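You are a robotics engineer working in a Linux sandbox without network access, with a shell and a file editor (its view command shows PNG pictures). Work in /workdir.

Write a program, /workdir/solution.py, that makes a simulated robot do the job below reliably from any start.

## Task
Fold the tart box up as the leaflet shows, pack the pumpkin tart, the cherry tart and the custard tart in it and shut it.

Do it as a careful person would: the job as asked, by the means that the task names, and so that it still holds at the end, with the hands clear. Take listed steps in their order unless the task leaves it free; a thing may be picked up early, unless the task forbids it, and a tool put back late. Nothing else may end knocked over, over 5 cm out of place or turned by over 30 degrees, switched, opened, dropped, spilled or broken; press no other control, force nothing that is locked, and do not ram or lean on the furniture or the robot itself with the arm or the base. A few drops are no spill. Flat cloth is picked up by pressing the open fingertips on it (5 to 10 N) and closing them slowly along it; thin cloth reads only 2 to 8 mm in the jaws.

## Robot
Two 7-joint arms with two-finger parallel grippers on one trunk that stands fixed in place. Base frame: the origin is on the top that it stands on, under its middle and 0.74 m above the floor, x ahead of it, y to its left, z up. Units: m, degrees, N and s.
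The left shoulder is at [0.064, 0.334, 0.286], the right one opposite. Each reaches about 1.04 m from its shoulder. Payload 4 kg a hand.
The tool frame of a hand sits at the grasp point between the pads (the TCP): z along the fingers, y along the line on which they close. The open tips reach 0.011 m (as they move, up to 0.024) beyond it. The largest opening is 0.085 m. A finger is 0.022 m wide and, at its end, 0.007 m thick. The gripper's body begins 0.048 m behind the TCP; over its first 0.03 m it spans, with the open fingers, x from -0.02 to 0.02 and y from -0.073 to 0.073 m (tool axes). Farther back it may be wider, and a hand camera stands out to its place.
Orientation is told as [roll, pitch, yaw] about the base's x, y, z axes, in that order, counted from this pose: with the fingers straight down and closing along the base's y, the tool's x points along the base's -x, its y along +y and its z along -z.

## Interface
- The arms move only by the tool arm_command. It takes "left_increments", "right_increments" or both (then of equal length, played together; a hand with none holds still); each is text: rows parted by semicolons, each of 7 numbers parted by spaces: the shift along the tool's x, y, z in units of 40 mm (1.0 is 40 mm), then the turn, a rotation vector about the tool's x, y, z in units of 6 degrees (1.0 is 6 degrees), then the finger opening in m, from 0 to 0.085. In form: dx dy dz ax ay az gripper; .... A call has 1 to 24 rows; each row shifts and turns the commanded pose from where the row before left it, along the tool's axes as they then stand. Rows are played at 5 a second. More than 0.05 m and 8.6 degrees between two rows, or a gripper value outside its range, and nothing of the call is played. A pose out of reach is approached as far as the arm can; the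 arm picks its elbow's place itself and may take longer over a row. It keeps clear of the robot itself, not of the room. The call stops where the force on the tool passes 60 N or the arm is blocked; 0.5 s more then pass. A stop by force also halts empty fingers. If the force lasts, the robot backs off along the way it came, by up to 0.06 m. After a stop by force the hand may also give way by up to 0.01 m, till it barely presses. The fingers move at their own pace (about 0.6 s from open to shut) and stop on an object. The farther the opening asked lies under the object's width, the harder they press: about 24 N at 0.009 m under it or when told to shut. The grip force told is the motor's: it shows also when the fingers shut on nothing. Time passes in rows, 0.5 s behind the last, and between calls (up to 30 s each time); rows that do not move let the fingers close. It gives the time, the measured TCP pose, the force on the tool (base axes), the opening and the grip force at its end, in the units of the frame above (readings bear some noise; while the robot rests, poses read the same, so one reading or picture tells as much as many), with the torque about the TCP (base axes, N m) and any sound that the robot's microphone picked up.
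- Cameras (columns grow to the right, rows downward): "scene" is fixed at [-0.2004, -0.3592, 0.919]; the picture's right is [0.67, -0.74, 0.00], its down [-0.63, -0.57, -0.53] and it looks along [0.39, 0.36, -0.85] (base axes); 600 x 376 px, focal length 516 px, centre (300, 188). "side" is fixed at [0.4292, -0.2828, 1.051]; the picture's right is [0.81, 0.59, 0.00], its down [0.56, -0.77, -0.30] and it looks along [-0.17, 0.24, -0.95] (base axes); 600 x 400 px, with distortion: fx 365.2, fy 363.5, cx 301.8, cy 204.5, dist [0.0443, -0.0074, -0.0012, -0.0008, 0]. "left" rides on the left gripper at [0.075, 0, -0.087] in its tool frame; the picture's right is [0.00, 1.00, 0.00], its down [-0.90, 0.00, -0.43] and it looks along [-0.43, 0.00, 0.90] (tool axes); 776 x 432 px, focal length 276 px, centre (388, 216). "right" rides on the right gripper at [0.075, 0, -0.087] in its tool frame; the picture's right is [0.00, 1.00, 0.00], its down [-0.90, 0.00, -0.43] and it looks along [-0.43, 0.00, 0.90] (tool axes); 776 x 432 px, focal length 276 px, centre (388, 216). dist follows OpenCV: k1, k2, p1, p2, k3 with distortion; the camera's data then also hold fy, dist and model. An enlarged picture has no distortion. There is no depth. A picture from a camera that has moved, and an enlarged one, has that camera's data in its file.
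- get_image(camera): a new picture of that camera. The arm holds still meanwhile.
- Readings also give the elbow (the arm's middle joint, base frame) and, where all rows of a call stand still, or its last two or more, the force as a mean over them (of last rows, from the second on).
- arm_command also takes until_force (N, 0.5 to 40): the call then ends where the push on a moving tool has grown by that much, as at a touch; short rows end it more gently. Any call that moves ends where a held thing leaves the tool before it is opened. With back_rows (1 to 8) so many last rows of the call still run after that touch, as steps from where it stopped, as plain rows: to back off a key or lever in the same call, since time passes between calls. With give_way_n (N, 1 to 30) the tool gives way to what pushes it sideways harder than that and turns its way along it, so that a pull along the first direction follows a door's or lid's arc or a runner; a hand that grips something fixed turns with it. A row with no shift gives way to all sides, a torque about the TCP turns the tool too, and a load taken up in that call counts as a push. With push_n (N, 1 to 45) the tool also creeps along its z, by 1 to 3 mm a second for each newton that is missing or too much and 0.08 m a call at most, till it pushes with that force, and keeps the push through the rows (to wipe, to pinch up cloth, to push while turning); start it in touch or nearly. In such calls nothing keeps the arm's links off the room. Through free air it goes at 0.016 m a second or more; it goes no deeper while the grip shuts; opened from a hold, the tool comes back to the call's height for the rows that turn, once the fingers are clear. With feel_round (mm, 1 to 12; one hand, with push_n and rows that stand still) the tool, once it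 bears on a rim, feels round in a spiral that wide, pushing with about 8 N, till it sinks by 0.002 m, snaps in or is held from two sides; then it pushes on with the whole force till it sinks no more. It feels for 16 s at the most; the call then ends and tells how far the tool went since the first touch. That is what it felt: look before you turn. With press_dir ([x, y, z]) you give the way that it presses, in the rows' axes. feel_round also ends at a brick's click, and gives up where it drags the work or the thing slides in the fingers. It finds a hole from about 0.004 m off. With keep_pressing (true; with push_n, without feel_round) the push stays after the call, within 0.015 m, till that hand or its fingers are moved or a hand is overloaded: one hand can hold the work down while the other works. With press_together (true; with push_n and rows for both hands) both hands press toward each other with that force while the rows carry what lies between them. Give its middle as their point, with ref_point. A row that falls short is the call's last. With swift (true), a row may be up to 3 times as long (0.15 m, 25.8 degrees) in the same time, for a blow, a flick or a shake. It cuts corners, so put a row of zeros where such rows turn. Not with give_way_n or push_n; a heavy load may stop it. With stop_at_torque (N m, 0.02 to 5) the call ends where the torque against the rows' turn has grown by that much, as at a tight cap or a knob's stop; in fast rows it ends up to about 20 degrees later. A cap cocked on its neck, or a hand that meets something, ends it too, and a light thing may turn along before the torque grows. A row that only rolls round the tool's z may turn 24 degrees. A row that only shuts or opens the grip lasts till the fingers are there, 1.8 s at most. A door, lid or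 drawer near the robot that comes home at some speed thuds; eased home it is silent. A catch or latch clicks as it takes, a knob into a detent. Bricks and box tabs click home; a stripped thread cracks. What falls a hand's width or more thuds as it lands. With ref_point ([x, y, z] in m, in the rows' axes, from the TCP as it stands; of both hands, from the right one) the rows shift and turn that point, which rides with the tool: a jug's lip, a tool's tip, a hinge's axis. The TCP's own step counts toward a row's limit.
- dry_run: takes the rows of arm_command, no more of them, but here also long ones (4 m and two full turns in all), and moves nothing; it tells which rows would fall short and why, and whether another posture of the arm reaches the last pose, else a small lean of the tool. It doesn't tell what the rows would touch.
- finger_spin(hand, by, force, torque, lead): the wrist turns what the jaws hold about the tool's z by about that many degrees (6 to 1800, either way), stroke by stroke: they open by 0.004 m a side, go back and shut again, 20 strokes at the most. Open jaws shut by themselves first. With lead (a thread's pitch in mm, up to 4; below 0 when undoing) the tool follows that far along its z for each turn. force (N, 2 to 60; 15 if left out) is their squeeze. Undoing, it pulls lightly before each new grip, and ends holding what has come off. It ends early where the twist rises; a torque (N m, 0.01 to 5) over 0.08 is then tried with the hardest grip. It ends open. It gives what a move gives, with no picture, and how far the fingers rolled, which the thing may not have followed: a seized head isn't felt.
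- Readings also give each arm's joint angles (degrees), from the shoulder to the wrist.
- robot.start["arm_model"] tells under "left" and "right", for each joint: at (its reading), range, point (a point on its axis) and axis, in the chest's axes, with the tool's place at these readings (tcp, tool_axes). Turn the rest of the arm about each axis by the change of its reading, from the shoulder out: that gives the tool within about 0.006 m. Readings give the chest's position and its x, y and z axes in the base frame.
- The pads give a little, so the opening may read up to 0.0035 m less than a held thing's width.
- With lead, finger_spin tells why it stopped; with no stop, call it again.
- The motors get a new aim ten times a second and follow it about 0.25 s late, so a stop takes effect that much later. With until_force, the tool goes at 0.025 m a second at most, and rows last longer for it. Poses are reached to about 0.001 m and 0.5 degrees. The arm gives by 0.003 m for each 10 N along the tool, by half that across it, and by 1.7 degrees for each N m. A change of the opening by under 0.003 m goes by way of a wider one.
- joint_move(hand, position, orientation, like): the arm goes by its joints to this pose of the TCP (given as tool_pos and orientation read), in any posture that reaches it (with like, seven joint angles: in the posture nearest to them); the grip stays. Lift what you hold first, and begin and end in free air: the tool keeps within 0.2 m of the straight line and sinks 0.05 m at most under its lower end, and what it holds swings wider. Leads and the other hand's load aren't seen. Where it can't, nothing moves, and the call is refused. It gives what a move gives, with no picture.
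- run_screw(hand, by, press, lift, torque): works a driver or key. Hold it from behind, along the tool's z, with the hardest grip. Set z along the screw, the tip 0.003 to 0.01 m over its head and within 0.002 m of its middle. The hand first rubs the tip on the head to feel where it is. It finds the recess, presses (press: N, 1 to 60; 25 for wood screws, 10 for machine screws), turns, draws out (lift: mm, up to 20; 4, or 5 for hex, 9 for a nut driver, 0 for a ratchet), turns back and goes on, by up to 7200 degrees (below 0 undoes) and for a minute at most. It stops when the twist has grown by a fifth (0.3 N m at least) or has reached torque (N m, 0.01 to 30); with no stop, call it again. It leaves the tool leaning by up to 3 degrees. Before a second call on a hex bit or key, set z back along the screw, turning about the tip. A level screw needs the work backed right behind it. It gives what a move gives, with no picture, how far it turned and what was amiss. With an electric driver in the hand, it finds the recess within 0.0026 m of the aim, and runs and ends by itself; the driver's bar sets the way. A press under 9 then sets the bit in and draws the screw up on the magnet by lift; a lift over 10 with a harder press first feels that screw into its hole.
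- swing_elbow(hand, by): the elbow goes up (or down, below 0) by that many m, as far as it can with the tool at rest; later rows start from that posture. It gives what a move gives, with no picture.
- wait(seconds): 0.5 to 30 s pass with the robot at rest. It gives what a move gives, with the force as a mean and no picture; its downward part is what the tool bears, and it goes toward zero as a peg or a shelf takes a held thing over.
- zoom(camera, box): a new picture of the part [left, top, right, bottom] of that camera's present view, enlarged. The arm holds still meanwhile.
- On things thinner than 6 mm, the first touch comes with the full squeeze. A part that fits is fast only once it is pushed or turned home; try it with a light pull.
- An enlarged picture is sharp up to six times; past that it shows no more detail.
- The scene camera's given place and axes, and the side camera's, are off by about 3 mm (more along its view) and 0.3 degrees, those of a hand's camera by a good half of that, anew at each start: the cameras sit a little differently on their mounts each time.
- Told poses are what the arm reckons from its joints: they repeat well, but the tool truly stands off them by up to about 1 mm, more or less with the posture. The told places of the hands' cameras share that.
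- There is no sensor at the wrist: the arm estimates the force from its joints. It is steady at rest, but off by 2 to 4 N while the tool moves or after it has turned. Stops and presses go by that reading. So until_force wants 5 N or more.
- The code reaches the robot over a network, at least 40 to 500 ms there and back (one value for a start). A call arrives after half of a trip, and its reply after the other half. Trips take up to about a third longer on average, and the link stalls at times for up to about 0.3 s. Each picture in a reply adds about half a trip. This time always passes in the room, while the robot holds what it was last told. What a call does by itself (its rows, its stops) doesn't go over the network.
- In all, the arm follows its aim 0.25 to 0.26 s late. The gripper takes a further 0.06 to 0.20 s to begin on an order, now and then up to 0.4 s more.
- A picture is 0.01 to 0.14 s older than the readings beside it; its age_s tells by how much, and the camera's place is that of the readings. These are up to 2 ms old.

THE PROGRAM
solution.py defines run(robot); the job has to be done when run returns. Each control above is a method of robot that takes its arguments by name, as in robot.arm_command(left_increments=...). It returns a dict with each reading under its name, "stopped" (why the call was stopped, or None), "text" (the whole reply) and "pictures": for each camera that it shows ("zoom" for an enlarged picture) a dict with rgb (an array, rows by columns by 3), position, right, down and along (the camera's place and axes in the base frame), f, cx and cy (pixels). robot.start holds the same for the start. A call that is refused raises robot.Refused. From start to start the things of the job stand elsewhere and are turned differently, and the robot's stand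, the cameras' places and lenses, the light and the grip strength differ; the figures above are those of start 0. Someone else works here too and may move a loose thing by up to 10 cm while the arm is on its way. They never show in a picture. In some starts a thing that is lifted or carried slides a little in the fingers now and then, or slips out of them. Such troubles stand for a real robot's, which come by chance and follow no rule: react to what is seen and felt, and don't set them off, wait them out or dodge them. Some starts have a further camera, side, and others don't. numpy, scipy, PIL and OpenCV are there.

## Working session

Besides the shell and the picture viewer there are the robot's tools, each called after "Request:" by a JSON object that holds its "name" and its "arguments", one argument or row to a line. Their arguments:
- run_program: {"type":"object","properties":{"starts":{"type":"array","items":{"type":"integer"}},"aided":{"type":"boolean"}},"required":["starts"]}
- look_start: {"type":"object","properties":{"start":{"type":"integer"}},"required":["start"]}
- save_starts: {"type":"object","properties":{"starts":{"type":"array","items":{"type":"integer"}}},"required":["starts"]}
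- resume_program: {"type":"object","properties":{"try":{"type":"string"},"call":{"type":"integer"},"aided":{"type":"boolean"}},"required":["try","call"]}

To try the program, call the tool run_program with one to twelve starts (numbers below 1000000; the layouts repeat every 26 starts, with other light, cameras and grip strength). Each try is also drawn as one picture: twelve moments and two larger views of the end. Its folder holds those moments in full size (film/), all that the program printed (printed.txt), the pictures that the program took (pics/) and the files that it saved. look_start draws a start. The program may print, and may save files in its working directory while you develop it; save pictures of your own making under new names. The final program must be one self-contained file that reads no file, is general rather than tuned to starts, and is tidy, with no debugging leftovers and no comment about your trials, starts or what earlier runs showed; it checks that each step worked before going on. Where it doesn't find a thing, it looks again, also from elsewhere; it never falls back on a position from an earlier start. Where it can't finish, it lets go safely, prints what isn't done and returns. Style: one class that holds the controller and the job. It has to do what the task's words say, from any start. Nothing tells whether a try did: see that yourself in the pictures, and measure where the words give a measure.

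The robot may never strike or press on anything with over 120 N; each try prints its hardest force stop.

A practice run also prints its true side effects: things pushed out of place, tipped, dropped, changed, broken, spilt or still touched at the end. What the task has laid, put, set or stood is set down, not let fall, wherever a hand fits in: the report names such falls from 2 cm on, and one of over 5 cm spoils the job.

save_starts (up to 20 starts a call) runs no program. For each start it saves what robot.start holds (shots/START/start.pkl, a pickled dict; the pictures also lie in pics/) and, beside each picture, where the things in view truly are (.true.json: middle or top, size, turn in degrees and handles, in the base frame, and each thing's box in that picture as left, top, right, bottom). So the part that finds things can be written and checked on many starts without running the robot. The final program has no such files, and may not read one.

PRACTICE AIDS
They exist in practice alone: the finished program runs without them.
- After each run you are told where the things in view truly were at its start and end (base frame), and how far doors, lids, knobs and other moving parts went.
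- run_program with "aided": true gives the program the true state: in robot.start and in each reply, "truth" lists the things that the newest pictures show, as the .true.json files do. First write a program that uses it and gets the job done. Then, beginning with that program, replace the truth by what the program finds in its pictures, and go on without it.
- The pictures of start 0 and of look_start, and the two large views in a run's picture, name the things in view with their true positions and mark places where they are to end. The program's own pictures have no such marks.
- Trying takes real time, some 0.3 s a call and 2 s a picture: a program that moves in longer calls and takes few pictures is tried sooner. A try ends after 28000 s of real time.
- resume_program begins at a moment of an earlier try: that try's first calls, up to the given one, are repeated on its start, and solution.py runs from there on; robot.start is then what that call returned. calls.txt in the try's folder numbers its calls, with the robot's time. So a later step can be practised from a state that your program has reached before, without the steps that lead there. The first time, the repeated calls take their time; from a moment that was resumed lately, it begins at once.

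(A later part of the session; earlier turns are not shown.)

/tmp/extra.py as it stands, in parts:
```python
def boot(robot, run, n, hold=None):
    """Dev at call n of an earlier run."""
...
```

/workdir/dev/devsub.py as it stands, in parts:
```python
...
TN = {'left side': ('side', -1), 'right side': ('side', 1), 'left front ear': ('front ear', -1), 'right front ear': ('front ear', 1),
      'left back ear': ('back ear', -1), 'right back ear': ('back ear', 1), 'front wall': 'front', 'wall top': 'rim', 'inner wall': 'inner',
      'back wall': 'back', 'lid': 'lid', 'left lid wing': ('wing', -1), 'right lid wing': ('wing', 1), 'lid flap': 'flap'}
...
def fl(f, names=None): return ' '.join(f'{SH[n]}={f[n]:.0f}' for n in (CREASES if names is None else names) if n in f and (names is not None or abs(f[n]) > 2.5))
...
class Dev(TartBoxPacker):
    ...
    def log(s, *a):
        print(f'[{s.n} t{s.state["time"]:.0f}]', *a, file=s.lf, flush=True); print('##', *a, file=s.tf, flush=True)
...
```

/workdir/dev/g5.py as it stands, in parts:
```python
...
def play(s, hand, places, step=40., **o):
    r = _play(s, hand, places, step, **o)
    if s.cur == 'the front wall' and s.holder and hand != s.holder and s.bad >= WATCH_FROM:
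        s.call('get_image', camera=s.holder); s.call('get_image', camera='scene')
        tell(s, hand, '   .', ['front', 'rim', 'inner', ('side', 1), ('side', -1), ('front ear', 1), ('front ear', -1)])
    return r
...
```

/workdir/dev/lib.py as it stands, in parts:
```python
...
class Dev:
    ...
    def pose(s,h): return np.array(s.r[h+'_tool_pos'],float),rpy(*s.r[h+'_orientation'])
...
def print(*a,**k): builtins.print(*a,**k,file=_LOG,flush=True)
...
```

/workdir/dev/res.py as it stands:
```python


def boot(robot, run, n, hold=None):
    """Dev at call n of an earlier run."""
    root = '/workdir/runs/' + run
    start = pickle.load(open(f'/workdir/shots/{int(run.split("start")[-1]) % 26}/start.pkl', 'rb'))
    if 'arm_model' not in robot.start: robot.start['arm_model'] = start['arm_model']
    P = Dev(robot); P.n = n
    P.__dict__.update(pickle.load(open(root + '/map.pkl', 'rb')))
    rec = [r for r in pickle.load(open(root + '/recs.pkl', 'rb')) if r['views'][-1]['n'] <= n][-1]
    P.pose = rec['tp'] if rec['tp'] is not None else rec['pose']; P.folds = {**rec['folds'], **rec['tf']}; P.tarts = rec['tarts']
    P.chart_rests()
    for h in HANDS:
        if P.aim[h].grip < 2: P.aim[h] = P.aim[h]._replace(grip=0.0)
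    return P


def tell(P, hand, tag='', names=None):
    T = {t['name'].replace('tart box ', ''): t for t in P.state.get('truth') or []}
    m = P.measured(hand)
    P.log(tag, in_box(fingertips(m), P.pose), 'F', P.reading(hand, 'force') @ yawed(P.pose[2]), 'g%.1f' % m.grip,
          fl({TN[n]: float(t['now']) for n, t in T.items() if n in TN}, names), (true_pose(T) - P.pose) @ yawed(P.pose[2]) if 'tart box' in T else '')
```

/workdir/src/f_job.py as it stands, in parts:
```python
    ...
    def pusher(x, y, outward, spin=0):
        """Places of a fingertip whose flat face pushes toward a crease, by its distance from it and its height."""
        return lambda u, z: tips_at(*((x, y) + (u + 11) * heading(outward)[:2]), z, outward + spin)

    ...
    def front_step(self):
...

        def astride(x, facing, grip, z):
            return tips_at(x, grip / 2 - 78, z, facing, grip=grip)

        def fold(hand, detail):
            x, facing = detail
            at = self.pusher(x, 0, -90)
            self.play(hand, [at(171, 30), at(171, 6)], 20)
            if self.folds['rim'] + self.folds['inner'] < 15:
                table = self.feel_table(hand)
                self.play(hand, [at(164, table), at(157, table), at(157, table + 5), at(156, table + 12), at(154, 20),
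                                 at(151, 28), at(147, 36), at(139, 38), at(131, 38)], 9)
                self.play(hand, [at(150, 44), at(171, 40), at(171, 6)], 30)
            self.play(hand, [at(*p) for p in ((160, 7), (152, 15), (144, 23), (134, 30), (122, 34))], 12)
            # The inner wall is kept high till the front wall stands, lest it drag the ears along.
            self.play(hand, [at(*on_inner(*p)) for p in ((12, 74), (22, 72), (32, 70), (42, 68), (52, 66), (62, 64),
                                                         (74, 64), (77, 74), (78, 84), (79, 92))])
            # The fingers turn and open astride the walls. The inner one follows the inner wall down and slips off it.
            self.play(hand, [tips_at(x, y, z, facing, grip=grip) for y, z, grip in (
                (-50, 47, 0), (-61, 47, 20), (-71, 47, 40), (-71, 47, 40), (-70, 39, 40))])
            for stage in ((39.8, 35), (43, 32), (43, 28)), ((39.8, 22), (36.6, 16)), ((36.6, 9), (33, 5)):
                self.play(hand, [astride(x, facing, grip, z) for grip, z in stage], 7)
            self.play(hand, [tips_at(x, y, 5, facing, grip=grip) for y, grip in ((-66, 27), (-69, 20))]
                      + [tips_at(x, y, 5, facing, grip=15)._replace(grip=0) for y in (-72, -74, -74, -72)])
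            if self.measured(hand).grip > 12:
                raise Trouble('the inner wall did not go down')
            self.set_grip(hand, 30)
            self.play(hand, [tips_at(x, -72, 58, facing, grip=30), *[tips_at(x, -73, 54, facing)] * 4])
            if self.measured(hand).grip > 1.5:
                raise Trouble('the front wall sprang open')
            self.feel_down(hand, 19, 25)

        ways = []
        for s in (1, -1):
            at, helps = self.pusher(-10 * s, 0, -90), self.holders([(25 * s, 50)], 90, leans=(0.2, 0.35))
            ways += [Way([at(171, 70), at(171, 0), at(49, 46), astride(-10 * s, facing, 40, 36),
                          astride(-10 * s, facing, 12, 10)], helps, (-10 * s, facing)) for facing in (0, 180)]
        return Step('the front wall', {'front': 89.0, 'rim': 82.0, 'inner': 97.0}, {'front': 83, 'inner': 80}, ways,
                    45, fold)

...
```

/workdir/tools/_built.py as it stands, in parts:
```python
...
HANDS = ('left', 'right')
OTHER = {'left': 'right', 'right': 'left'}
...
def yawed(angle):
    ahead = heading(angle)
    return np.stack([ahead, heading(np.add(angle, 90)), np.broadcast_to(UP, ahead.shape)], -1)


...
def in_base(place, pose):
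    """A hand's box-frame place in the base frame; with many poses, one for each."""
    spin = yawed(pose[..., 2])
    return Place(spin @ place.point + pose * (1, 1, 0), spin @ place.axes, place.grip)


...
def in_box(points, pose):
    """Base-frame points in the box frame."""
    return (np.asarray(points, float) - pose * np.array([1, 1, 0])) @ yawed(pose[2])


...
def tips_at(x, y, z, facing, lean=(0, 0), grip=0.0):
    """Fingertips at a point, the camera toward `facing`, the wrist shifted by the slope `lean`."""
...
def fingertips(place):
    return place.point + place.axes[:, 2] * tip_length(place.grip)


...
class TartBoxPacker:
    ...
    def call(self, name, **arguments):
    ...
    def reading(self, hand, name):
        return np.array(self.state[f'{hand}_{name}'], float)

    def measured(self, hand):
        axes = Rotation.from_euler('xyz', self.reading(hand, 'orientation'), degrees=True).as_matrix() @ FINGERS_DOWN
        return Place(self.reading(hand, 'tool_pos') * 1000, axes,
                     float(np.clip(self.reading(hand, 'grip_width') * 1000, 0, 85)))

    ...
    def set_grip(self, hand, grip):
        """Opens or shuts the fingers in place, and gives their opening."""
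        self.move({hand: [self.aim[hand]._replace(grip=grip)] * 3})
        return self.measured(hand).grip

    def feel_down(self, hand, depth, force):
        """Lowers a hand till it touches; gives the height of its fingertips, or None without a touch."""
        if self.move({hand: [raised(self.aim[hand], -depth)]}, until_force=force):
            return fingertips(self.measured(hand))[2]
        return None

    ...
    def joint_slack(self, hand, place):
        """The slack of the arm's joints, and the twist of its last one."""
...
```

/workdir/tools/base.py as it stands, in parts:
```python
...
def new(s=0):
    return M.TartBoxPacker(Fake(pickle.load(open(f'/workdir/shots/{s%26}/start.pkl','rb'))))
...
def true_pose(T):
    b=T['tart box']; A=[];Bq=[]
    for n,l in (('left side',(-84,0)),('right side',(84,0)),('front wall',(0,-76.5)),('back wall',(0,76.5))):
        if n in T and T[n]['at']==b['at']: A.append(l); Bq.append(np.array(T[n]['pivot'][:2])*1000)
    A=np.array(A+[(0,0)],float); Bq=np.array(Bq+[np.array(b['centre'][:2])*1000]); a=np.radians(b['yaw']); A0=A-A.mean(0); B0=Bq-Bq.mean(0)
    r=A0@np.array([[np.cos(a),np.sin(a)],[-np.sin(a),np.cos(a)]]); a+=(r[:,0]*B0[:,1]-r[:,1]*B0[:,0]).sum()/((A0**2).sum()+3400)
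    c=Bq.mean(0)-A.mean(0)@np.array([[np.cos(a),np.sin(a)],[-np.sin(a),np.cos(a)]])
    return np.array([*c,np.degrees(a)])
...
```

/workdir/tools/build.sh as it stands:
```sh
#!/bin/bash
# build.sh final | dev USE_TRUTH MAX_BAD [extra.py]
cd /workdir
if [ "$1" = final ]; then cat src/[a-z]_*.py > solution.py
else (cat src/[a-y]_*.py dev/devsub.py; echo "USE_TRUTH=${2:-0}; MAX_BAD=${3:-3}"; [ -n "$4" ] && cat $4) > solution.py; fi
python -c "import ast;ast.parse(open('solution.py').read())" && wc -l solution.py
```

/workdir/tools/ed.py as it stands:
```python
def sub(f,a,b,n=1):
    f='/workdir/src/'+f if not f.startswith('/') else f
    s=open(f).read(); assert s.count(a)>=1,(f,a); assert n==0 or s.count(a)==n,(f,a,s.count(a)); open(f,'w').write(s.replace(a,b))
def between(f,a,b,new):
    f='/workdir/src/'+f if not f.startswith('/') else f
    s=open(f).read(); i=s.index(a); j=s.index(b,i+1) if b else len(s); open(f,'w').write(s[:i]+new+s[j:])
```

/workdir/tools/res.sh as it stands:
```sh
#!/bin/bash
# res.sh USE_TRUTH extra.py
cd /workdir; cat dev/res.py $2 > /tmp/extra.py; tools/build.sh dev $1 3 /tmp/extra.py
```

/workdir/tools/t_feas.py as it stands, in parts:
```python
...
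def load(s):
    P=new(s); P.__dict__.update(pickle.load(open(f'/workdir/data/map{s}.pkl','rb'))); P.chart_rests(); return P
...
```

Request:
{"name": "run_program", "arguments": {
  "starts": [164,181],
  "aided": true
}}

```text
start 164: the program ran to its end; ended at 421 s after 264 calls; force stops 0; side effects: tart box is still touched; tart box front is still touched; tart box roll is still touched; tart box inner is still touched; picture: runs/072_start164/film.png
truly, at the start (base frame, m): tart box middle [0.186, -0.139, 0.002], turned 154.0 degrees; pumpkin tart middle [0.188, 0.093, 0.019], turned -3.0 degrees; tart box inside top [0.185, -0.14, 0.003], turned 154.0 degrees; cherry tart middle [0.193, 0.179, 0.019], turned -3.0 degrees; custard tart middle [0.197, 0.265, 0.019], turned -3.0 degrees; tart box left front ear middle [0.323, -0.095, 0.002], turned to -0.0 degrees (shut 90.0, open 0.0); tart box inner wall middle [0.248, -0.009, 0.002], turned to 0.0 degrees (shut 90.0, open 0.0); tart box wall top middle [0.238, -0.03, 0.002], turned to -0.0 degrees (shut 90.0, open 0.0); tart box front wall middle [0.228, -0.051, 0.002], turned to -0.0 degrees (shut 90.0, open 0.0); tart box leaflet middle [0.552, -0.243, 0.133], turned -80.0 degrees; tart board middle [0.193, 0.179, 0.005], turned -3.0 degrees; tart box left side middle [0.28, -0.184, 0.002], turned to 0.0 degrees (shut 90.0, open 0.0); tart box right front ear middle [0.134, -0.004, 0.002], turned to -0.0 degrees (shut 90.0, open 0.0); tart box left back ear middle [0.238, -0.271, 0.002], turned to 0.0 degrees (shut 90.0, open 0.0); tart box right side middle [0.091, -0.093, 0.002], turned to 0.0 degrees (shut 90.0, open 0.0); tart box back wall middle [0.143, -0.227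, 0.002], turned to -0.0 degrees (shut 90.0, open 0.0)
truly, at the end (base frame, m): tart box middle [0.274, -0.157, 0.001], turned 174.0 degrees; pumpkin tart middle [0.188, 0.093, 0.019], turned -3.0 degrees; tart box inside top [0.274, -0.159, 0.003], turned 174.0 degrees; cherry tart middle [0.193, 0.179, 0.019], turned -3.0 degrees; custard tart middle [0.197, 0.265, 0.019], turned -3.0 degrees; tart box wall top middle [0.282, -0.076, 0.045], turned to 41.2 degrees (shut 90.0, open 0.0); tart box front wall middle [0.282, -0.078, 0.022], turned to 80.3 degrees (shut 90.0, open 0.0); tart box inner wall middle [0.28, -0.095, 0.059], turned to 25.6 degrees (shut 90.0, open 0.0); tart box right back ear middle [0.203, -0.223, 0.025], turned to 91.8 degrees (shut 90.0, open 0.0); tart box back wall middle [0.264, -0.254, 0.001], turned to 0.3 degrees (shut 90.0, open 0.0); tart box left front ear middle [0.342, -0.09, 0.025], turned to 87.6 degrees (shut 90.0, open 0.0); tart box right front ear middle [0.22, -0.077, 0.026], turned to 87.4 degrees (shut 90.0, open 0.0); tart box left back ear middle [0.331, -0.232, 0.025], turned to 101.3 degrees (shut 90.0, open 0.0); tart box right side middle [0.187, -0.148, 0.022], turned to 81.2 degrees (shut 90.0, open 0.0); tart box left side middle [0.36, -0.166, 0.022], turned to 82.1 degrees (shut 90.0, open 0.0); tart box lid middle [0.254, -0.345, 0.002], turned to -0.2 degrees (shut 90.0, open 0.0)
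truly, parts that move: tart box left front ear turns from 90 (shut) to 0 (open) degrees: -0 at the start, -6.5 to 152.7 on the way, 87.6 at the end; tart box inner wall turns from 90 (shut) to 0 (open) degrees: 0 at the start, 0 to 31.8 on the way, 25.6 at the end; tart box wall top turns from 90 (shut) to 0 (open) degrees: -0 at the start, -0 to 91.5 on the way, 41.2 at the end; tart box front wall turns from 90 (shut) to 0 (open) degrees: -0 at the start, -0.1 to 90.9 on the way, 80.3 at the end; tart box left side turns from 90 (shut) to 0 (open) degrees: 0 at the start, 0 to 137.4 on the way, 82.1 at the end; tart box right front ear turns from 90 (shut) to 0 (open) degrees: -0 at the start, -3.5 to 154.1 on the way, 87.4 at the end; tart box left back ear turns from 90 (shut) to 0 (open) degrees: 0 at the start, -6.5 to 170.7 on the way, 101.3 at the end; tart box right side turns from 90 (shut) to 0 (open) degrees: 0 at the start, -0.1 to 136 on the way, 81.2 at the end

start 181: the program ran to its end; ended at 397 s after 202 calls; force stops 0; side effects: none; picture: runs/072_start181/film.png
truly, at the start (base frame, m): tart box middle [0.209, 0.102, 0.002], turned -34.0 degrees; pumpkin tart middle [0.232, -0.26, 0.019], turned -124.0 degrees; tart box inside top [0.21, 0.103, 0.003], turned -34.0 degrees; cherry tart middle [0.303, -0.308, 0.019], turned -124.0 degrees; custard tart middle [0.374, -0.356, 0.019], turned -124.0 degrees; tart board middle [0.303, -0.308, 0.005], turned -124.0 degrees; tart box right side middle [0.296, 0.043, 0.002], turned to 0.0 degrees (shut 90.0, open 0.0); tart box right front ear middle [0.24, -0.039, 0.002], turned to -0.0 degrees (shut 90.0, open 0.0); tart box right back ear middle [0.35, 0.123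, 0.002], turned to 0.0 degrees (shut 90.0, open 0.0); tart box front wall middle [0.154, 0.021, 0.002], turned to -0.0 degrees (shut 90.0, open 0.0); tart box wall top middle [0.141, 0.002, 0.002], turned to -0.0 degrees (shut 90.0, open 0.0); tart box inner wall middle [0.128, -0.018, 0.002], turned to 0.0 degrees (shut 90.0, open 0.0); tart box back wall middle [0.264, 0.182, 0.002], turned to -0.0 degrees (shut 90.0, open 0.0); tart box right lid wing middle [0.396, 0.207, 0.002], turned to 0.0 degrees (shut 90.0, open 0.0)
truly, at the end (base frame, m): tart box middle [0.356, -0.003, 0.002], turned 25.0 degrees; pumpkin tart middle [0.232, -0.26, 0.019], turned -124.0 degrees; tart box inside top [0.355, -0.002, 0.003], turned 25.0 degrees; cherry tart middle [0.303, -0.308, 0.019], turned -124.0 degrees; custard tart middle [0.374, -0.356, 0.019], turned -124.0 degrees; tart box wall top middle [0.387, -0.07, 0.043], turned to 82.7 degrees (shut 90.0, open 0.0); tart box right back ear middle [0.381, 0.088, 0.022], turned to 93.9 degrees (shut 90.0, open 0.0); tart box inner wall middle [0.385, -0.066, 0.023], turned to 96.2 degrees (shut 90.0, open 0.0); tart box right side middle [0.432, 0.033, 0.022], turned to 88.6 degrees (shut 90.0, open 0.0); tart box left back ear middle [0.27, 0.035, 0.022], turned to 94.0 degrees (shut 90.0, open 0.0); tart box front wall middle [0.389, -0.073, 0.022], turned to 89.3 degrees (shut 90.0, open 0.0); tart box left front ear middle [0.334, -0.095, 0.023], turned to 89.5 degrees (shut 90.0, open 0.0); tart box back wall middle [0.314, 0.085, 0.002], turned to 0.1 degrees (shut 90.0, open 0.0); tart box right front ear middle [0.44, -0.045, 0.023], turned to 89.5 degrees (shut 90.0, open 0.0); tart box left side middle [0.279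, -0.039, 0.022], turned to 88.6 degrees (shut 90.0, open 0.0); tart box lid middle [0.275, 0.168, 0.002], turned to -0.1 degrees (shut 90.0, open 0.0)
truly, parts that move: tart box right side turns from 90 (shut) to 0 (open) degrees: 0 at the start, 0 to 134.4 on the way, 88.6 at the end; tart box right front ear turns from 90 (shut) to 0 (open) degrees: -0 at the start, -0.5 to 152.8 on the way, 89.5 at the end; tart box right back ear turns from 90 (shut) to 0 (open) degrees: 0 at the start, -0.5 to 163.9 on the way, 93.9 at the end; tart box front wall turns from 90 (shut) to 0 (open) degrees: -0 at the start, -0.2 to 90.9 on the way, 89.3 at the end; tart box wall top turns from 90 (shut) to 0 (open) degrees: -0 at the start, -0 to 89.7 on the way, 82.7 at the end; tart box inner wall turns from 90 (shut) to 0 (open) degrees: 0 at the start, 0 to 108.6 on the way, 96.2 at the end; tart box back wall turns from 90 (shut) to 0 (open) degrees: -0 at the start, -0 to 0.3 on the way, 0.1 at the end; tart box right lid wing turns from 90 (shut) to 0 (open) degrees: 0 at the start, 0 to 0 on the way, 0 at the end
```

```bash
cd /workdir; for k in 164 181; do echo == $k; sed -n '/STEP the front wall/,$p' runs/072_start$k/log.txt | cut -c1-210; done
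```

```text
== 164
[218 t376] STEP the front wall
[218 t376]   way left 1 14 slack 17
[227 t391]   look mv[1.3 0.1 0.1] err[-0.6 -0.1 -0. ]  a0.92 d1.0   
[232 t396]   look mv[ 0.4 -0.1  0. ] err[-0.  -0.1 -0. ]  a0.90 d1.1   
[235 t398]    . [ -10.2 -182.2    5.4] F [ 0.3 -0.8 -1.9] g0.0 front=0 rim=-0 inner=-0 s+=81 s-=82 fe+=87 fe-=86 true-est [ 0.1 -0.2 -0.1]
[239 t402]    . [  -9.7 -145.7   40.2] F [ 0.3 -4.8  6.2] g0.0 front=-0 rim=52 inner=21 s+=81 s-=82 fe+=87 fe-=86 true-est [ 0.  -0.3 -0.1]
[242 t404]    . [  -9.9 -182.6    6.4] F [0.4 1.3 0. ] g0.0 front=-0 rim=23 inner=6 s+=81 s-=82 fe+=87 fe-=86 true-est [ 0.  -0.3 -0.1]
[245 t406]    . [ -10.2 -135.1   34.2] F [-0.  -2.7  2. ] g0.0 front=8 rim=60 inner=18 s+=81 s-=82 fe+=87 fe-=86 true-est [ 0.1 -0.1 -0.1]
[248 t408]    . [-10.2 -60.4  47.6] F [2.3 0.  7.3] g0.0 front=88 rim=64 inner=22 s+=83 s-=83 fe+=96 fe-=96 true-est [ 0.1 -0.2 -0.1]
[251 t412]    . [-11.  -66.8  42.4] F [0.9 1.1 4.7] g40.4 front=85 rim=76 inner=23 s+=86 s-=86 fe+=92 fe-=92 true-est [-0.   0.1  0. ]
[254 t414]    . [-10.8 -56.3  33.6] F [ 0.5 -3.3  8.9] g44.8 front=91 rim=76 inner=28 s+=87 s-=87 fe+=98 fe-=98 true-est [-0.  -0.1  0. ]
[258 t417]    . [ -9.8 -60.2  16.2] F [ 2.1 -1.   3.1] g38.4 front=88 rim=44 inner=14 s+=81 s-=82 fe+=92 fe-=91 true-est [-0.1  0.   0. ]
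[261 t419]    . [-10.3 -63.9  15.2] F [ 4.5 -9.9 22.7] g38.4 front=90 rim=40 inner=17 s+=81 s-=82 fe+=93 fe-=93 true-est [-0.1  0.   0. ]
[264 t421]    . [-10.2 -71.7  14.8] F [ 3.3 -5.8 16.1] g38.0 front=80 rim=41 inner=26 s+=81 s-=82 fe+=87 fe-=88 true-est [-0.3  0.  -0.1]
[264 t421] TROUBLE the inner wall did not go down fold
[264 t421] gave up
[264 t421] END s+=81 s-=81 fe+=88 fe-=87 be+=92 be-=102 real 924 elbow -0.467 MB 378
== 181
[153 t337] STEP the front wall
[153 t337]   way right 0 5 slack 19
[158 t347]   look mv[0.2 0.7 0. ] err[-0.3 -0.3 -0.1]  a0.96 d1.0   
[163 t353]   look mv[ 0.9 -0.5  0.2] err[-0.2  0.1 -0.2]  a0.96 d1.0   
[166 t356]    . [ -10.8 -180.9    6. ] F [1.2 0.9 1. ] g0.0 front=0 rim=-0 inner=-0 s+=80 s-=81 fe+=88 fe-=87 true-est [0.6 0.1 0.1]
[170 t361]    . [ -10.3 -146.    41.9] F [-2.  -8.8  8.6] g0.0 front=-0 rim=50 inner=20 s+=80 s-=81 fe+=88 fe-=87 true-est [ 0.  0. -0.]
[173 t364]    . [ -10.4 -181.7    6. ] F [ 1.4 -1.1 -0.7] g0.0 front=-0 rim=22 inner=5 s+=80 s-=81 fe+=88 fe-=87 true-est [ 0.4 -0.2  0. ]
[176 t367]    . [  -9.9 -133.6   34.5] F [ 1.7 -3.8  1.3] g0.0 front=8 rim=61 inner=18 s+=80 s-=81 fe+=88 fe-=87 true-est [ 0.3 -0.   0.2]
[179 t370]    . [-10.6 -61.2  46.3] F [-1.7 -0.5  8.5] g0.0 front=88 rim=62 inner=30 s+=83 s-=83 fe+=95 fe-=95 true-est [0.3 0.  0.2]
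[182 t375]    . [-10.6 -66.8  41.6] F [-0.4  1.9  6.1] g40.4 front=83 rim=70 inner=35 s+=85 s-=85 fe+=89 fe-=89 true-est [ 0.2  0.1 -0. ]
[185 t378]    . [ -9.9 -56.1  32. ] F [-0.1 -3.8  7.4] g44.9 front=91 rim=70 inner=39 s+=86 s-=86 fe+=96 fe-=96 true-est [ 0.1  0.  -0.2]
[188 t380]    . [ -9.4 -59.3  18.4] F [-0.2 -1.7  6.1] g37.2 front=91 rim=83 inner=48 s+=88 s-=88 fe+=94 fe-=94 true-est [-0.   0.1 -0.2]
[191 t383]    . [ -9.9 -61.1   6.7] F [-0.4 -2.9  3.2] g34.5 front=89 rim=90 inner=50 s+=89 s-=89 fe+=91 fe-=91 true-est [ 0.3 -0.2 -0.2]
[194 t386]    . [-10.2 -73.6   5.8] F [ 2.8 -3.9  1.7] g9.2 front=90 rim=72 inner=108 s+=88 s-=88 fe+=90 fe-=90 true-est [-0.  -0.1  0. ]
[198 t391]    . [-10.9 -72.4  54.2] F [ 0.6 -0.9 -1.1] g0.0 front=90 rim=73 inner=106 s+=88 s-=88 fe+=90 fe-=90 true-est [0.1 0.1 0.2]
[199 t393] heard heard: click, click
[202 t396]   look mv[-0.4  1.  -0.2] err[-0.  -0.3  0. ] fe+=-5 a0.97 d0.8  | true front=89 rim=83 inner=96 
[202 t396] gave up
[202 t396] END s+=88 s-=89 fe+=85 fe-=87 be+=94 be-=93 front=90 rim=82 inner=97 real 814 elbow -0.3541 MB 378
```

```bash
cd /workdir; ls -lt dev | head -40; grep -l astride dev/*.py | tr '\n' ' '; sed -n '/^249 /,/^265 /p' runs/072_start164/trace.txt | grep -v '^##' | cut -c1-250; ls notes* NOTES* 2>/dev/null
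```

```text
total 160
-rw-r--r-- 1 agent agent  972 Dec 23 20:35 g5.py
-rw-r--r-- 1 agent agent  568 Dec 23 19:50 g4.py
-rw-r--r-- 1 agent agent 7189 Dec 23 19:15 devsub.py
-rw-r--r-- 1 agent agent  800 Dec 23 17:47 g3.py
-rw-r--r-- 1 agent agent 1108 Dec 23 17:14 g2.py
-rw-r--r-- 1 agent agent 1493 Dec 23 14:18 g1.py
-rw-r--r-- 1 agent agent  516 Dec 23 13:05 f1.py
-rw-r--r-- 1 agent agent 1160 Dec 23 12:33 res.py
-rw-r--r-- 1 agent agent 1470 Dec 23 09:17 s1.py
-rw-r--r-- 1 agent agent 1426 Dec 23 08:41 e21.py
-rw-r--r-- 1 agent agent 3239 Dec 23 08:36 e20.py
-rw-r--r-- 1 agent agent 3024 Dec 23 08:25 e19.py
-rw-r--r-- 1 agent agent 5020 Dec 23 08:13 e18.py
-rw-r--r-- 1 agent agent  464 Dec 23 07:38 e17.py
-rw-r--r-- 1 agent agent 2308 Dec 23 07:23 e16.py
-rw-r--r-- 1 agent agent 1090 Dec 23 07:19 e15.py
-rw-r--r-- 1 agent agent 1689 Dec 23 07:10 e14.py
-rw-r--r-- 1 agent agent 9214 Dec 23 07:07 lib.py
-rw-r--r-- 1 agent agent 1024 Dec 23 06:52 e13.py
-rw-r--r-- 1 agent agent 7220 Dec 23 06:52 ops.py
-rw-r--r-- 1 agent agent 1437 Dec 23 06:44 e12.py
-rw-r--r-- 1 agent agent  775 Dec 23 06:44 front_b.py
-rw-r--r-- 1 agent agent 1325 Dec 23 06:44 front_a.py
-rw-r--r-- 1 agent agent  775 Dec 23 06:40 e11.py
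-rw-r--r-- 1 agent agent 1325 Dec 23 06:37 e10.py
-rw-r--r-- 1 agent agent  924 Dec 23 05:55 e9.py
-rw-r--r-- 1 agent agent  845 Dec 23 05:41 e8.py
-rw-r--r-- 1 agent agent  891 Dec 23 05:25 e7.py
-rw-r--r-- 1 agent agent 1703 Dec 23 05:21 e6.py
-rw-r--r-- 1 agent agent 1872 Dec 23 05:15 e4.py
-rw-r--r-- 1 agent agent 1730 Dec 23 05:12 e5.py
-rw-r--r-- 1 agent agent 1768 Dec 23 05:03 e3.py
-rw-r--r-- 1 agent agent  748 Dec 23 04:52 e2.py
-rw-r--r-- 1 agent agent  633 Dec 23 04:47 e1.py
-rwxr-xr-x 1 agent agent   83 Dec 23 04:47 mk.sh
249 t412 fold l [-11.  -66.8  42.4] F[0.9 1.1 4.7] g40.4 el23 q-6 
252 t414 fold l [-10.8 -56.3  33.6] F[ 0.5 -3.3  8.9] g44.8 el22 q-5 
255 t416 fold l [-11.  -60.5  24.7] F[ 0.7 -1.4  2.4] g35.6 el22 q-5 stopped in row 2 (left hand): the held thing left the tool; the commanded pose is now the measured one
256 t417 fold l [ -9.8 -60.2  16.2] F[ 2.1 -1.   3.1] g38.4 el22 q-5 
259 t419 fold l [-10.3 -63.9  15.2] F[ 4.5 -9.9 22.7] g38.4 el21 q-4 
262 t421 fold l [-10.2 -71.7  14.8] F[ 3.3 -5.8 16.1] g38.0 el21 q-5 
```

```bash
cd /workdir; cat dev/g3.py; cat dev/g2.py; grep -n "def tips_at" -A14 src/a_head.py; grep -n "def tip_length" -A6 src/a_head.py
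```

```text
def run(robot):
    P = boot(robot, '064_start55', 199); hand = 'right'; P.holder = OTHER[hand]
    N = ['front', 'rim', 'inner', ('side', 1), ('front ear', 1), ('front ear', -1)]
    play = P.play; wide = [True]
    def played(hand, places, *a, **k):
        if wide and places[-1].grip == 35: places = [p._replace(grip=50, point=p.point + (0, 7.5, 0)) for p in places]
        r = play(hand, places, *a, **k); tell(P, hand, '', N); return r
    P.play = played
    steps = P.remaining(1, [s.name for s in P.fold_steps(1)[:6]]); step = steps[0]
    try: step.method(hand, step.ways[2].detail)
    except Trouble as e: P.log('TROUBLE', e); P.let_go()
    wide.clear()
    try: P.log(P.achieved(step) or P.attempt(steps[:2]))
    except Trouble as e: P.log('TROUBLE', e); P.let_go(); P.achieved(step)
def which(robot):
    for run, call, *rest in POINTS:
        line = [l for l in open(f'/workdir/runs/{run}/calls.txt') if l.split()[0] == str(call)][0]
        if abs(float(line.split()[1]) - robot.start['time']) < 0.16: return (run, call, *rest)
POINTS = [('055_start28', 184, 'right', 0), ('055_start29', 204, 'right', 0), ('055_start34', 196, 'left', 1), ('055_start43', 198, 'left', 1),
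          ('055_start48', 219, 'right', 1), ('055_start31', 157, 'right', 0), ('064_start55', 199, 'right', 2)]
OFF = (0.0, 0.6)
def run(robot):
    RUN, CALL, hand, w = which(robot)
    P = boot(robot, RUN, CALL); P.holder = OTHER[hand]; P.pose = P.pose + np.array([*OFF, 0]) @ yawed(-P.pose[2])
    N = ['front', 'rim', 'inner', ('side', 1), ('front ear', 1), ('front ear', -1)]
    play = P.play
    def played(hand, places, *a, **k):
        r = play(hand, places, *a, **k); tell(P, hand, '', N); return r
    P.play = played
    P.check = lambda least: tell(P, hand, 'end', N) or True
    step = P.front_step()
    try: P.log(step.method(hand, step.ways[w].detail))
    except Trouble as e: P.log('TROUBLE', e)
198:def tips_at(x, y, z, facing, lean=(0, 0), grip=0.0):
199-    """Fingertips at a point, the camera toward `facing`, the wrist shifted by the slope `lean`."""
200-    down = unit([-lean[0], -lean[1], -1])
201-    ahead = heading(facing)
202-    ahead = unit(ahead - down * (ahead @ down))
203-    axes = np.column_stack([ahead, np.cross(down, ahead), down])
204-    return Place(np.array([x, y, z], float) - down * tip_length(grip), axes, grip)
205-
206-
207-def fingertips(place):
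208-    return place.point + place.axes[:, 2] * tip_length(place.grip)
209-
210-
211-def raised(place, by):
212-    return place._replace(point=place.point + UP * by)
193:def tip_length(grip):
194-    """How far the fingertips reach beyond the TCP at this opening."""
195-    return np.sqrt(57.05 ** 2 - (grip / 2 - 5) ** 2) - 32
196-
197-
198-def tips_at(x, y, z, facing, lean=(0, 0), grip=0.0):
199-    """Fingertips at a point, the camera toward `facing`, the wrist shifted by the slope `lean`."""
```

```bash
cd /workdir; python - <<'E'
import glob,re
for f in sorted(glob.glob('runs/06[5-9]_*/trace.txt')):
    L=open(f).read().split('\n'); 
    idx=[i for i,l in enumerate(L) if 'STEP the front wall' in l]
    for n,i in enumerate(idx):
        seg=[]
        for l in L[i+1:]:
            if 'STEP' in l: break
            m=re.match(r'\d+ t\d+ fold [lr] \[(.*?)\] F\[(.*?)\] g([\d.]+)(.*)',l)
            if m:
                p=list(map(float,m.group(1).split())); F=list(map(float,m.group(2).split())); g=float(m.group(3))
                if g>3: seg.append(f'y{p[1]:.0f} z{p[2]:.0f} F{F[2]:.0f} g{g:.0f}'+('*' if 'left the' in m.group(4) else ''))
            if 'TROUBLE' in l or 'FAILED' in l: seg.append('!!'+l[3:40])
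        if n or any('!!' in s for s in seg) or f.endswith(('0/trace.txt')): print(f[5:17],n,' | '.join(seg))
E
```

```text
067_start78/ 0 y-68 z44 F8 g41 | y-58 z32 F12 g45 | y-61 z19 F10 g39 | y-61 z11 F10 g40 | !!TROUBLE the inner wall did not go dow
067_start78/ 1 y-68 z42 F4 g40 | y-58 z25 F1 g40 | y-60 z15 F2 g35 | y-61 z6 F2 g36 | y-73 z5 F-2 g10
067_start88/ 0 y-68 z44 F7 g40 | y-58 z31 F10 g43 | y-62 z15 F1 g40* | y-61 z16 F8 g40 | y-62 z12 F14 g41 | !!TROUBLE the inner wall did not go dow
067_start88/ 1 y-69 z42 F6 g40 | y-58 z28 F4 g40 | y-62 z14 F4 g36 | y-62 z9 F-2 g35* | y-61 z8 F3 g37 | y-74 z7 F1 g9
067_start90/ 0 y-68 z43 F7 g40 | y-59 z31 F11 g42 | y-61 z16 F8 g37 | y-60 z11 F-4 g36* | y-60 z9 F3 g36 | y-74 z7 F3 g9
067_start91/ 0 y-68 z43 F8 g40 | y-58 z27 F5 g41 | y-60 z17 F-0 g37* | y-60 z18 F1 g38* | y-62 z18 F-1 g50* | y-61 z18 F7 g39 | y-62 z12 F13 g41 | !!TROUBLE the inner wall did not go dow
067_start91/ 1 y-69 z42 F6 g40 | y-58 z27 F4 g40 | y-60 z16 F4 g36 | y-60 z7 F4 g36 | y-74 z6 F-1 g9
068_start120 0 y-68 z43 F8 g40 | y-56 z33 F8 g45 | y-61 z24 F3 g37* | y-60 z17 F6 g37 | y-61 z4 F2 g34 | y-73 z3 F1 g10
069_start132 0 y-68 z42 F4 g41 | y-56 z33 F6 g47 | y-60 z21 F6 g40 | y-64 z8 F3 g28 | y-72 z5 F-2 g14 | !!TROUBLE the inner wall did not go dow
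069_start150 0 y-67 z41 F7 g40 | y-57 z30 F9 g44 | y-60 z18 F6 g38 | y-61 z5 F2 g35 | y-74 z5 F3 g9
```

```bash
cd /workdir; cat > dev/h1.py <<'E'


def tell(P, hand, tag='', look=True):
    if look: P.call('get_image', camera=P.holder)
    T = P.T; m = P.measured(hand); a = P.aim[hand]; f = in_box(fingertips(m), P.pose); fa = in_box(fingertips(a), P.pose)
    v = {TN[n]: float(t['now']) for n, t in T.items() if n in TN}
    P.log(tag, 'ask in%.1f z%.1f g%.1f' % (fa[1] + a.grip / 2, fa[2], a.grip), '| in%.1f out%.1f z%.1f g%.1f' % (f[1] + m.grip / 2, f[1] - m.grip / 2, f[2], m.grip),
          'F', (P.reading(hand, 'force') @ yawed(P.pose[2]))[1:], fl(v, ['front', 'rim', 'inner', ('side', 1), ('front ear', 1), ('front ear', -1)]),
          'sum %.0f' % (v['front'] + v['rim'] + v['inner'] - 180) if all(k in v for k in ('front', 'rim', 'inner')) else '')
def run(robot):
    P = boot(robot, '072_start164', 245); hand = 'left'; P.holder = OTHER[hand]; x, facing = -10, 180
    P.call('get_image', camera=P.holder); P.call('get_image', camera='scene'); P.pose = true_pose(P.T)
    at = P.pusher(x, 0, -90)
    def on_inner(front, rim):
        a, b = np.radians([front, front + rim + 6])
        return 76.5 + 41.3 * np.cos(a) + 32 * np.cos(b), 0.5 + 41.3 * np.sin(a) + 32 * np.sin(b)
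    def A(y, z, grip): return tips_at(x, y - grip / 2, z, facing, grip=grip)
    def go(rows, *a): P.play(hand, rows, *a); tell(P, hand)
    try:
        go([at(*on_inner(*p)) for p in ((12, 74), (22, 72), (32, 70), (42, 68), (52, 66), (62, 64), (74, 64), (77, 74), (78, 84), (79, 92))])
        go([A(-42, 47, 0)])
        go([A(-42, 47, g) for g in (8, 16, 24)])
        go([A(-42, 47, g) for g in (32, 40, 47)])
        go([A(-42, 41, 47), A(-42, 37, 43)])
        go([A(-42.5, 33, 39), A(-43.5, 29, 35)])
        go([A(-46, 24.5, 31.8), A(-49.5, 20.5, 28.5)])
        go([A(-53, 17, 25)])
        go([A(-53, 11, 25), A(-53, 5, 25)])
        go([tips_at(x, y, 5, facing, grip=grip) for y, grip in ((-69, 20),)] + [tips_at(x, y, 5, facing, grip=15)._replace(grip=0) for y in (-72, -74, -74, -72)])
        P.set_grip(hand, 30)
        go([tips_at(x, -72, 58, facing, grip=30), *[tips_at(x, -73, 54, facing)] * 4])
        P.feel_down(hand, 19, 25); tell(P, hand)
    except Trouble as e: P.log('TROUBLE', e)
E
tools/res.sh 0 dev/h1.py; python - <<'E'
import sys; sys.path.insert(0,'/workdir/tools')
from base import *
P=new(8); print([w.detail for w in P.front_step().ways])
E
```

```text
1917 solution.py
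[(-10, 0), (-10, 180), (10, 0), (10, 180)]
```

Request:
{"name": "resume_program", "arguments": {
  "try": "072_start164",
  "call": 245,
  "aided": true
}}

```text
start 164: the program ran to its end; ended at 431 s after 29 calls; force stops 0; side effects: tart box is still touched; tart box roll is still touched; picture: runs/073_start164/film.png
truly, at the start (base frame, m): tart box middle [0.186, -0.139, 0.002], turned 154.0 degrees; pumpkin tart middle [0.188, 0.093, 0.019], turned -3.0 degrees; tart box inside top [0.185, -0.14, 0.003], turned 154.0 degrees; cherry tart middle [0.193, 0.179, 0.019], turned -3.0 degrees; custard tart middle [0.197, 0.265, 0.019], turned -3.0 degrees; tart box left front ear middle [0.323, -0.095, 0.002], turned to -0.0 degrees (shut 90.0, open 0.0); tart box inner wall middle [0.248, -0.009, 0.002], turned to 0.0 degrees (shut 90.0, open 0.0); tart box wall top middle [0.238, -0.03, 0.002], turned to -0.0 degrees (shut 90.0, open 0.0); tart box front wall middle [0.228, -0.051, 0.002], turned to -0.0 degrees (shut 90.0, open 0.0); tart box leaflet middle [0.552, -0.243, 0.133], turned -80.0 degrees; tart board middle [0.193, 0.179, 0.005], turned -3.0 degrees; tart box left side middle [0.28, -0.184, 0.002], turned to 0.0 degrees (shut 90.0, open 0.0); tart box right front ear middle [0.134, -0.004, 0.002], turned to -0.0 degrees (shut 90.0, open 0.0); tart box left back ear middle [0.238, -0.271, 0.002], turned to 0.0 degrees (shut 90.0, open 0.0); tart box right side middle [0.091, -0.093, 0.002], turned to 0.0 degrees (shut 90.0, open 0.0); tart box back wall middle [0.143, -0.227, 0.002], turned to -0.0 degrees (shut 90.0, open 0.0)
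truly, at the end (base frame, m): tart box middle [0.274, -0.157, 0.001], turned 174.0 degrees; pumpkin tart middle [0.188, 0.093, 0.019], turned -3.0 degrees; tart box inside top [0.273, -0.158, 0.003], turned 174.0 degrees; cherry tart middle [0.193, 0.179, 0.019], turned -3.0 degrees; custard tart middle [0.197, 0.265, 0.019], turned -3.0 degrees; tart box wall top middle [0.281, -0.085, 0.043], turned to 81.5 degrees (shut 90.0, open 0.0); tart box inner wall middle [0.281, -0.088, 0.023], turned to 97.4 degrees (shut 90.0, open 0.0); tart box right back ear middle [0.205, -0.223, 0.022], turned to 91.8 degrees (shut 90.0, open 0.0); tart box front wall middle [0.281, -0.081, 0.022], turned to 90.6 degrees (shut 90.0, open 0.0); tart box back wall middle [0.264, -0.253, 0.001], turned to 0.4 degrees (shut 90.0, open 0.0); tart box left front ear middle [0.34, -0.09, 0.023], turned to 91.0 degrees (shut 90.0, open 0.0); tart box left back ear middle [0.328, -0.231, 0.022], turned to 101.3 degrees (shut 90.0, open 0.0); tart box right front ear middle [0.222, -0.078, 0.023], turned to 91.0 degrees (shut 90.0, open 0.0); tart box right side middle [0.19, -0.148, 0.022], turned to 88.6 degrees (shut 90.0, open 0.0); tart box left side middle [0.358, -0.165, 0.022], turned to 88.6 degrees (shut 90.0, open 0.0); tart box lid middle [0.254, -0.345, 0.002], turned to -0.3 degrees (shut 90.0, open 0.0)
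truly, parts that move: tart box left front ear turns from 90 (shut) to 0 (open) degrees: -0 at the start, -6.5 to 152.7 on the way, 91 at the end; tart box inner wall turns from 90 (shut) to 0 (open) degrees: 0 at the start, 0 to 109.1 on the way, 97.4 at the end; tart box wall top turns from 90 (shut) to 0 (open) degrees: -0 at the start, -0 to 97.2 on the way, 81.5 at the end; tart box front wall turns from 90 (shut) to 0 (open) degrees: -0 at the start, -0.1 to 91.4 on the way, 90.6 at the end; tart box left side turns from 90 (shut) to 0 (open) degrees: 0 at the start, 0 to 137.4 on the way, 88.6 at the end; tart box right front ear turns from 90 (shut) to 0 (open) degrees: -0 at the start, -3.5 to 154.1 on the way, 91 at the end; tart box left back ear turns from 90 (shut) to 0 (open) degrees: 0 at the start, -6.5 to 170.7 on the way, 101.3 at the end; tart box right side turns from 90 (shut) to 0 (open) degrees: 0 at the start, -0.1 to 136 on the way, 88.6 at the end
```

```bash
cd /workdir; d=$(ls -d runs/* | tail -1); echo $d; cut -c1-200 $d/log.txt; grep -c "left the tool" $d/trace.txt
```

```text
runs/073_start164
[249 t409]  ask in-63.3 z42.7 g0.0 | in-58.4 out-58.4 z47.4 g0.0 F [-0.5  6.9] front=91 rim=64 inner=20 s+=83 fe+=99 fe-=99 sum -5
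[251 t412]  ask in-41.9 z47.0 g0.0 | in-39.4 out-39.4 z48.6 g0.0 F [-1.7  3.6] front=91 rim=65 inner=18 s+=84 fe+=100 fe-=100 sum -6
[253 t413]  ask in-41.9 z47.0 g24.0 | in-38.6 out-62.6 z48.7 g24.0 F [1.1 2.2] front=89 rim=66 inner=19 s+=83 fe+=97 fe-=97 sum -6
[255 t415]  ask in-42.0 z47.0 g47.0 | in-38.2 out-85.8 z48.5 g47.6 F [1.3 3. ] front=88 rim=68 inner=19 s+=84 fe+=96 fe-=96 sum -5
[257 t416]  ask in-41.9 z37.0 g43.0 | in-37.4 out-81.4 z40.0 g44.0 F [2.4 3.7] front=88 rim=75 inner=23 s+=86 fe+=96 fe-=96 sum 6
[259 t417]  ask in-43.5 z29.0 g35.0 | in-43.3 out-77.7 z33.3 g34.4 F [-2.2  9.1] front=91 rim=80 inner=30 s+=88 fe+=96 fe-=96 sum 20
[262 t420]  ask in-49.4 z20.5 g28.5 | in-50.1 out-77.7 z23.7 g27.6 F [-0.1  7.6] front=91 rim=97 inner=35 s+=90 fe+=93 fe-=93 sum 42
[264 t421]  ask in-53.0 z17.0 g25.0 | in-50.4 out-79.2 z17.8 g28.8 F [2. 4.] front=88 rim=96 inner=46 s+=90 fe+=90 fe-=89 sum 50
[267 t423]  ask in-53.0 z5.0 g25.0 | in-53.2 out-78.8 z9.7 g25.6 F [-1.6  4.1] front=89 rim=97 inner=55 s+=90 fe+=90 fe-=90 sum 61
[269 t425]  ask in-71.9 z5.2 g0.0 | in-68.7 out-77.9 z9.9 g9.2 F [-6.2 10.1] front=90 rim=71 inner=109 s+=88 fe+=90 fe-=90 sum 90
[272 t429]  ask in-72.9 z54.0 g0.0 | in-72.7 out-72.7 z55.8 g0.0 F [ 1.4 -0.4] front=89 rim=77 inner=102 s+=88 fe+=90 fe-=90 sum 88
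[273 t430] heard heard: click, click
[274 t430]  ask in-72.9 z35.0 g0.0 | in-71.5 out-71.5 z42.7 g0.0 F [-3.3 12. ] front=91 rim=82 inner=97 s+=89 fe+=91 fe-=91 sum 90
2
```

```bash
cd /workdir/tools; cp -r ../src /tmp/src_071; cat > e1.py <<'E'
from ed import *
sub('f_job.py','''        def astride(x, facing, grip, z):
            return tips_at(x, grip / 2 - 78, z, facing, grip=grip)
''','''        def astride(x, facing, inner_pad, z, grip):
            return tips_at(x, inner_pad - grip / 2, z, facing, grip=grip)
''')
s=open('../src/f_job.py').read()
a=s.index("            # The fingers turn and open astride the walls."); b=s.index("            if self.measured(hand).grip > 12:")
s=s[:a]+'''            # The fingers turn and open astride the walls; the inner one then keeps its spot on the wall as that sinks.
            self.play(hand, [astride(x, facing, -42, 47, grip) for grip in (0, 8, 16, 24, 32, 40, 47)])
            self.play(hand, [astride(x, facing, *row) for row in (
                (-42, 41, 47), (-42, 37, 43), (-42.5, 33, 39), (-43.5, 29, 35), (-46, 24.5, 31.8), (-49.5, 20.5, 28.5),
                (-53, 17, 25), (-53, 11, 25), (-53, 5, 25))])
            self.play(hand, [astride(x, facing, -59, 5, 20)]
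                      + [tips_at(x, y, 5, facing, grip=15)._replace(grip=0) for y in (-72, -74, -74, -72)])
'''+s[b:]
s=s.replace('''astride(-10 * s, facing, 40, 36),
                          astride(-10 * s, facing, 12, 10)]''','''astride(-10 * s, facing, -38, 36, 40),
                          astride(-10 * s, facing, -66, 10, 12)]''')
open('../src/f_job.py','w').write(s)
E
python e1.py; cd ..; cat > dev/h2.py <<'E'


def tell(P, hand, tag='', look=True):
    if look: P.call('get_image', camera=OTHER[hand])
    T = P.T; m = P.measured(hand); a = P.aim[hand]; f = in_box(fingertips(m), P.pose); fa = in_box(fingertips(a), P.pose)
    v = {TN[n]: float(t['now']) for n, t in T.items() if n in TN}
    P.log(tag, 'ask in%.0f z%.0f g%.0f' % (fa[1] + a.grip / 2, fa[2], a.grip), '| in%.1f out%.1f z%.1f g%.1f' % (f[1] + m.grip / 2, f[1] - m.grip / 2, f[2], m.grip),
          'F', (P.reading(hand, 'force') @ yawed(P.pose[2]))[1:], fl(v, ['front', 'rim', 'inner', ('side', 1), ('side', -1), ('front ear', 1), ('front ear', -1)]),
          'sum %.0f' % (v['front'] + v['rim'] + v['inner'] - 180) if all(k in v for k in ('front', 'rim', 'inner')) else '')
def boot2(robot):
    """At a moment when the holder presses and the working hand hovers before the front wall."""
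    start = pickle.load(open('/workdir/shots/0/start.pkl', 'rb'))
    if 'arm_model' not in robot.start: robot.start['arm_model'] = start['arm_model']
    P = Dev(robot)
    for h in HANDS:
        if P.aim[h].grip < 2: P.aim[h] = P.aim[h]._replace(grip=0.0)
    hand = max(HANDS, key=lambda h: fingertips(P.aim[h])[2])
    for c in (*HANDS, 'scene'): P.call('get_image', camera=c)
    P.pose = true_pose(P.T); P.folds.update({TN[n]: float(t['now']) for n, t in P.T.items() if n in TN}); P.holder = OTHER[hand]
    x = 10 * np.sign(in_box(fingertips(P.aim[hand]), P.pose)[0])
    facing = min((0, 180), key=lambda f: abs(P.joint_slack(hand, in_base(tips_at(x, -60, 40, f), P.pose))[1] - P.joint_slack(hand, P.aim[hand])[1]) - min(P.joint_slack(hand, in_base(tips_at(x, -60, 40, f), P.pose))[0], 20))
    return P, hand, (x, facing)
OFF = (0, 0)
def run(robot):
    P, hand, detail = boot2(robot); P.log(hand, detail, fl(P.folds))
    P.pose = P.pose + np.array([*OFF, 0]) @ yawed(-P.pose[2]); play = P.play
    def played(hand, places, *a, **k):
        r = play(hand, places, *a, **k); tell(P, hand); return r
    P.play = played
    try: P.front_step().method(hand, detail); tell(P, hand, 'end')
    except Trouble as e: P.log('TROUBLE', e)
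E
tools/build.sh dev 0 3 dev/h2.py; cat > tools/last.sh <<'E'
#!/bin/bash
cd /workdir; for d in $(ls -d runs/* | tail -${1:-1}); do echo $d; cut -d']' -f2- $d/log.txt | cut -c1-170; echo "restarts $(grep -c 'left the tool' $d/trace.txt)"; done
E
chmod +x tools/last.sh
```

```text
1893 solution.py
```

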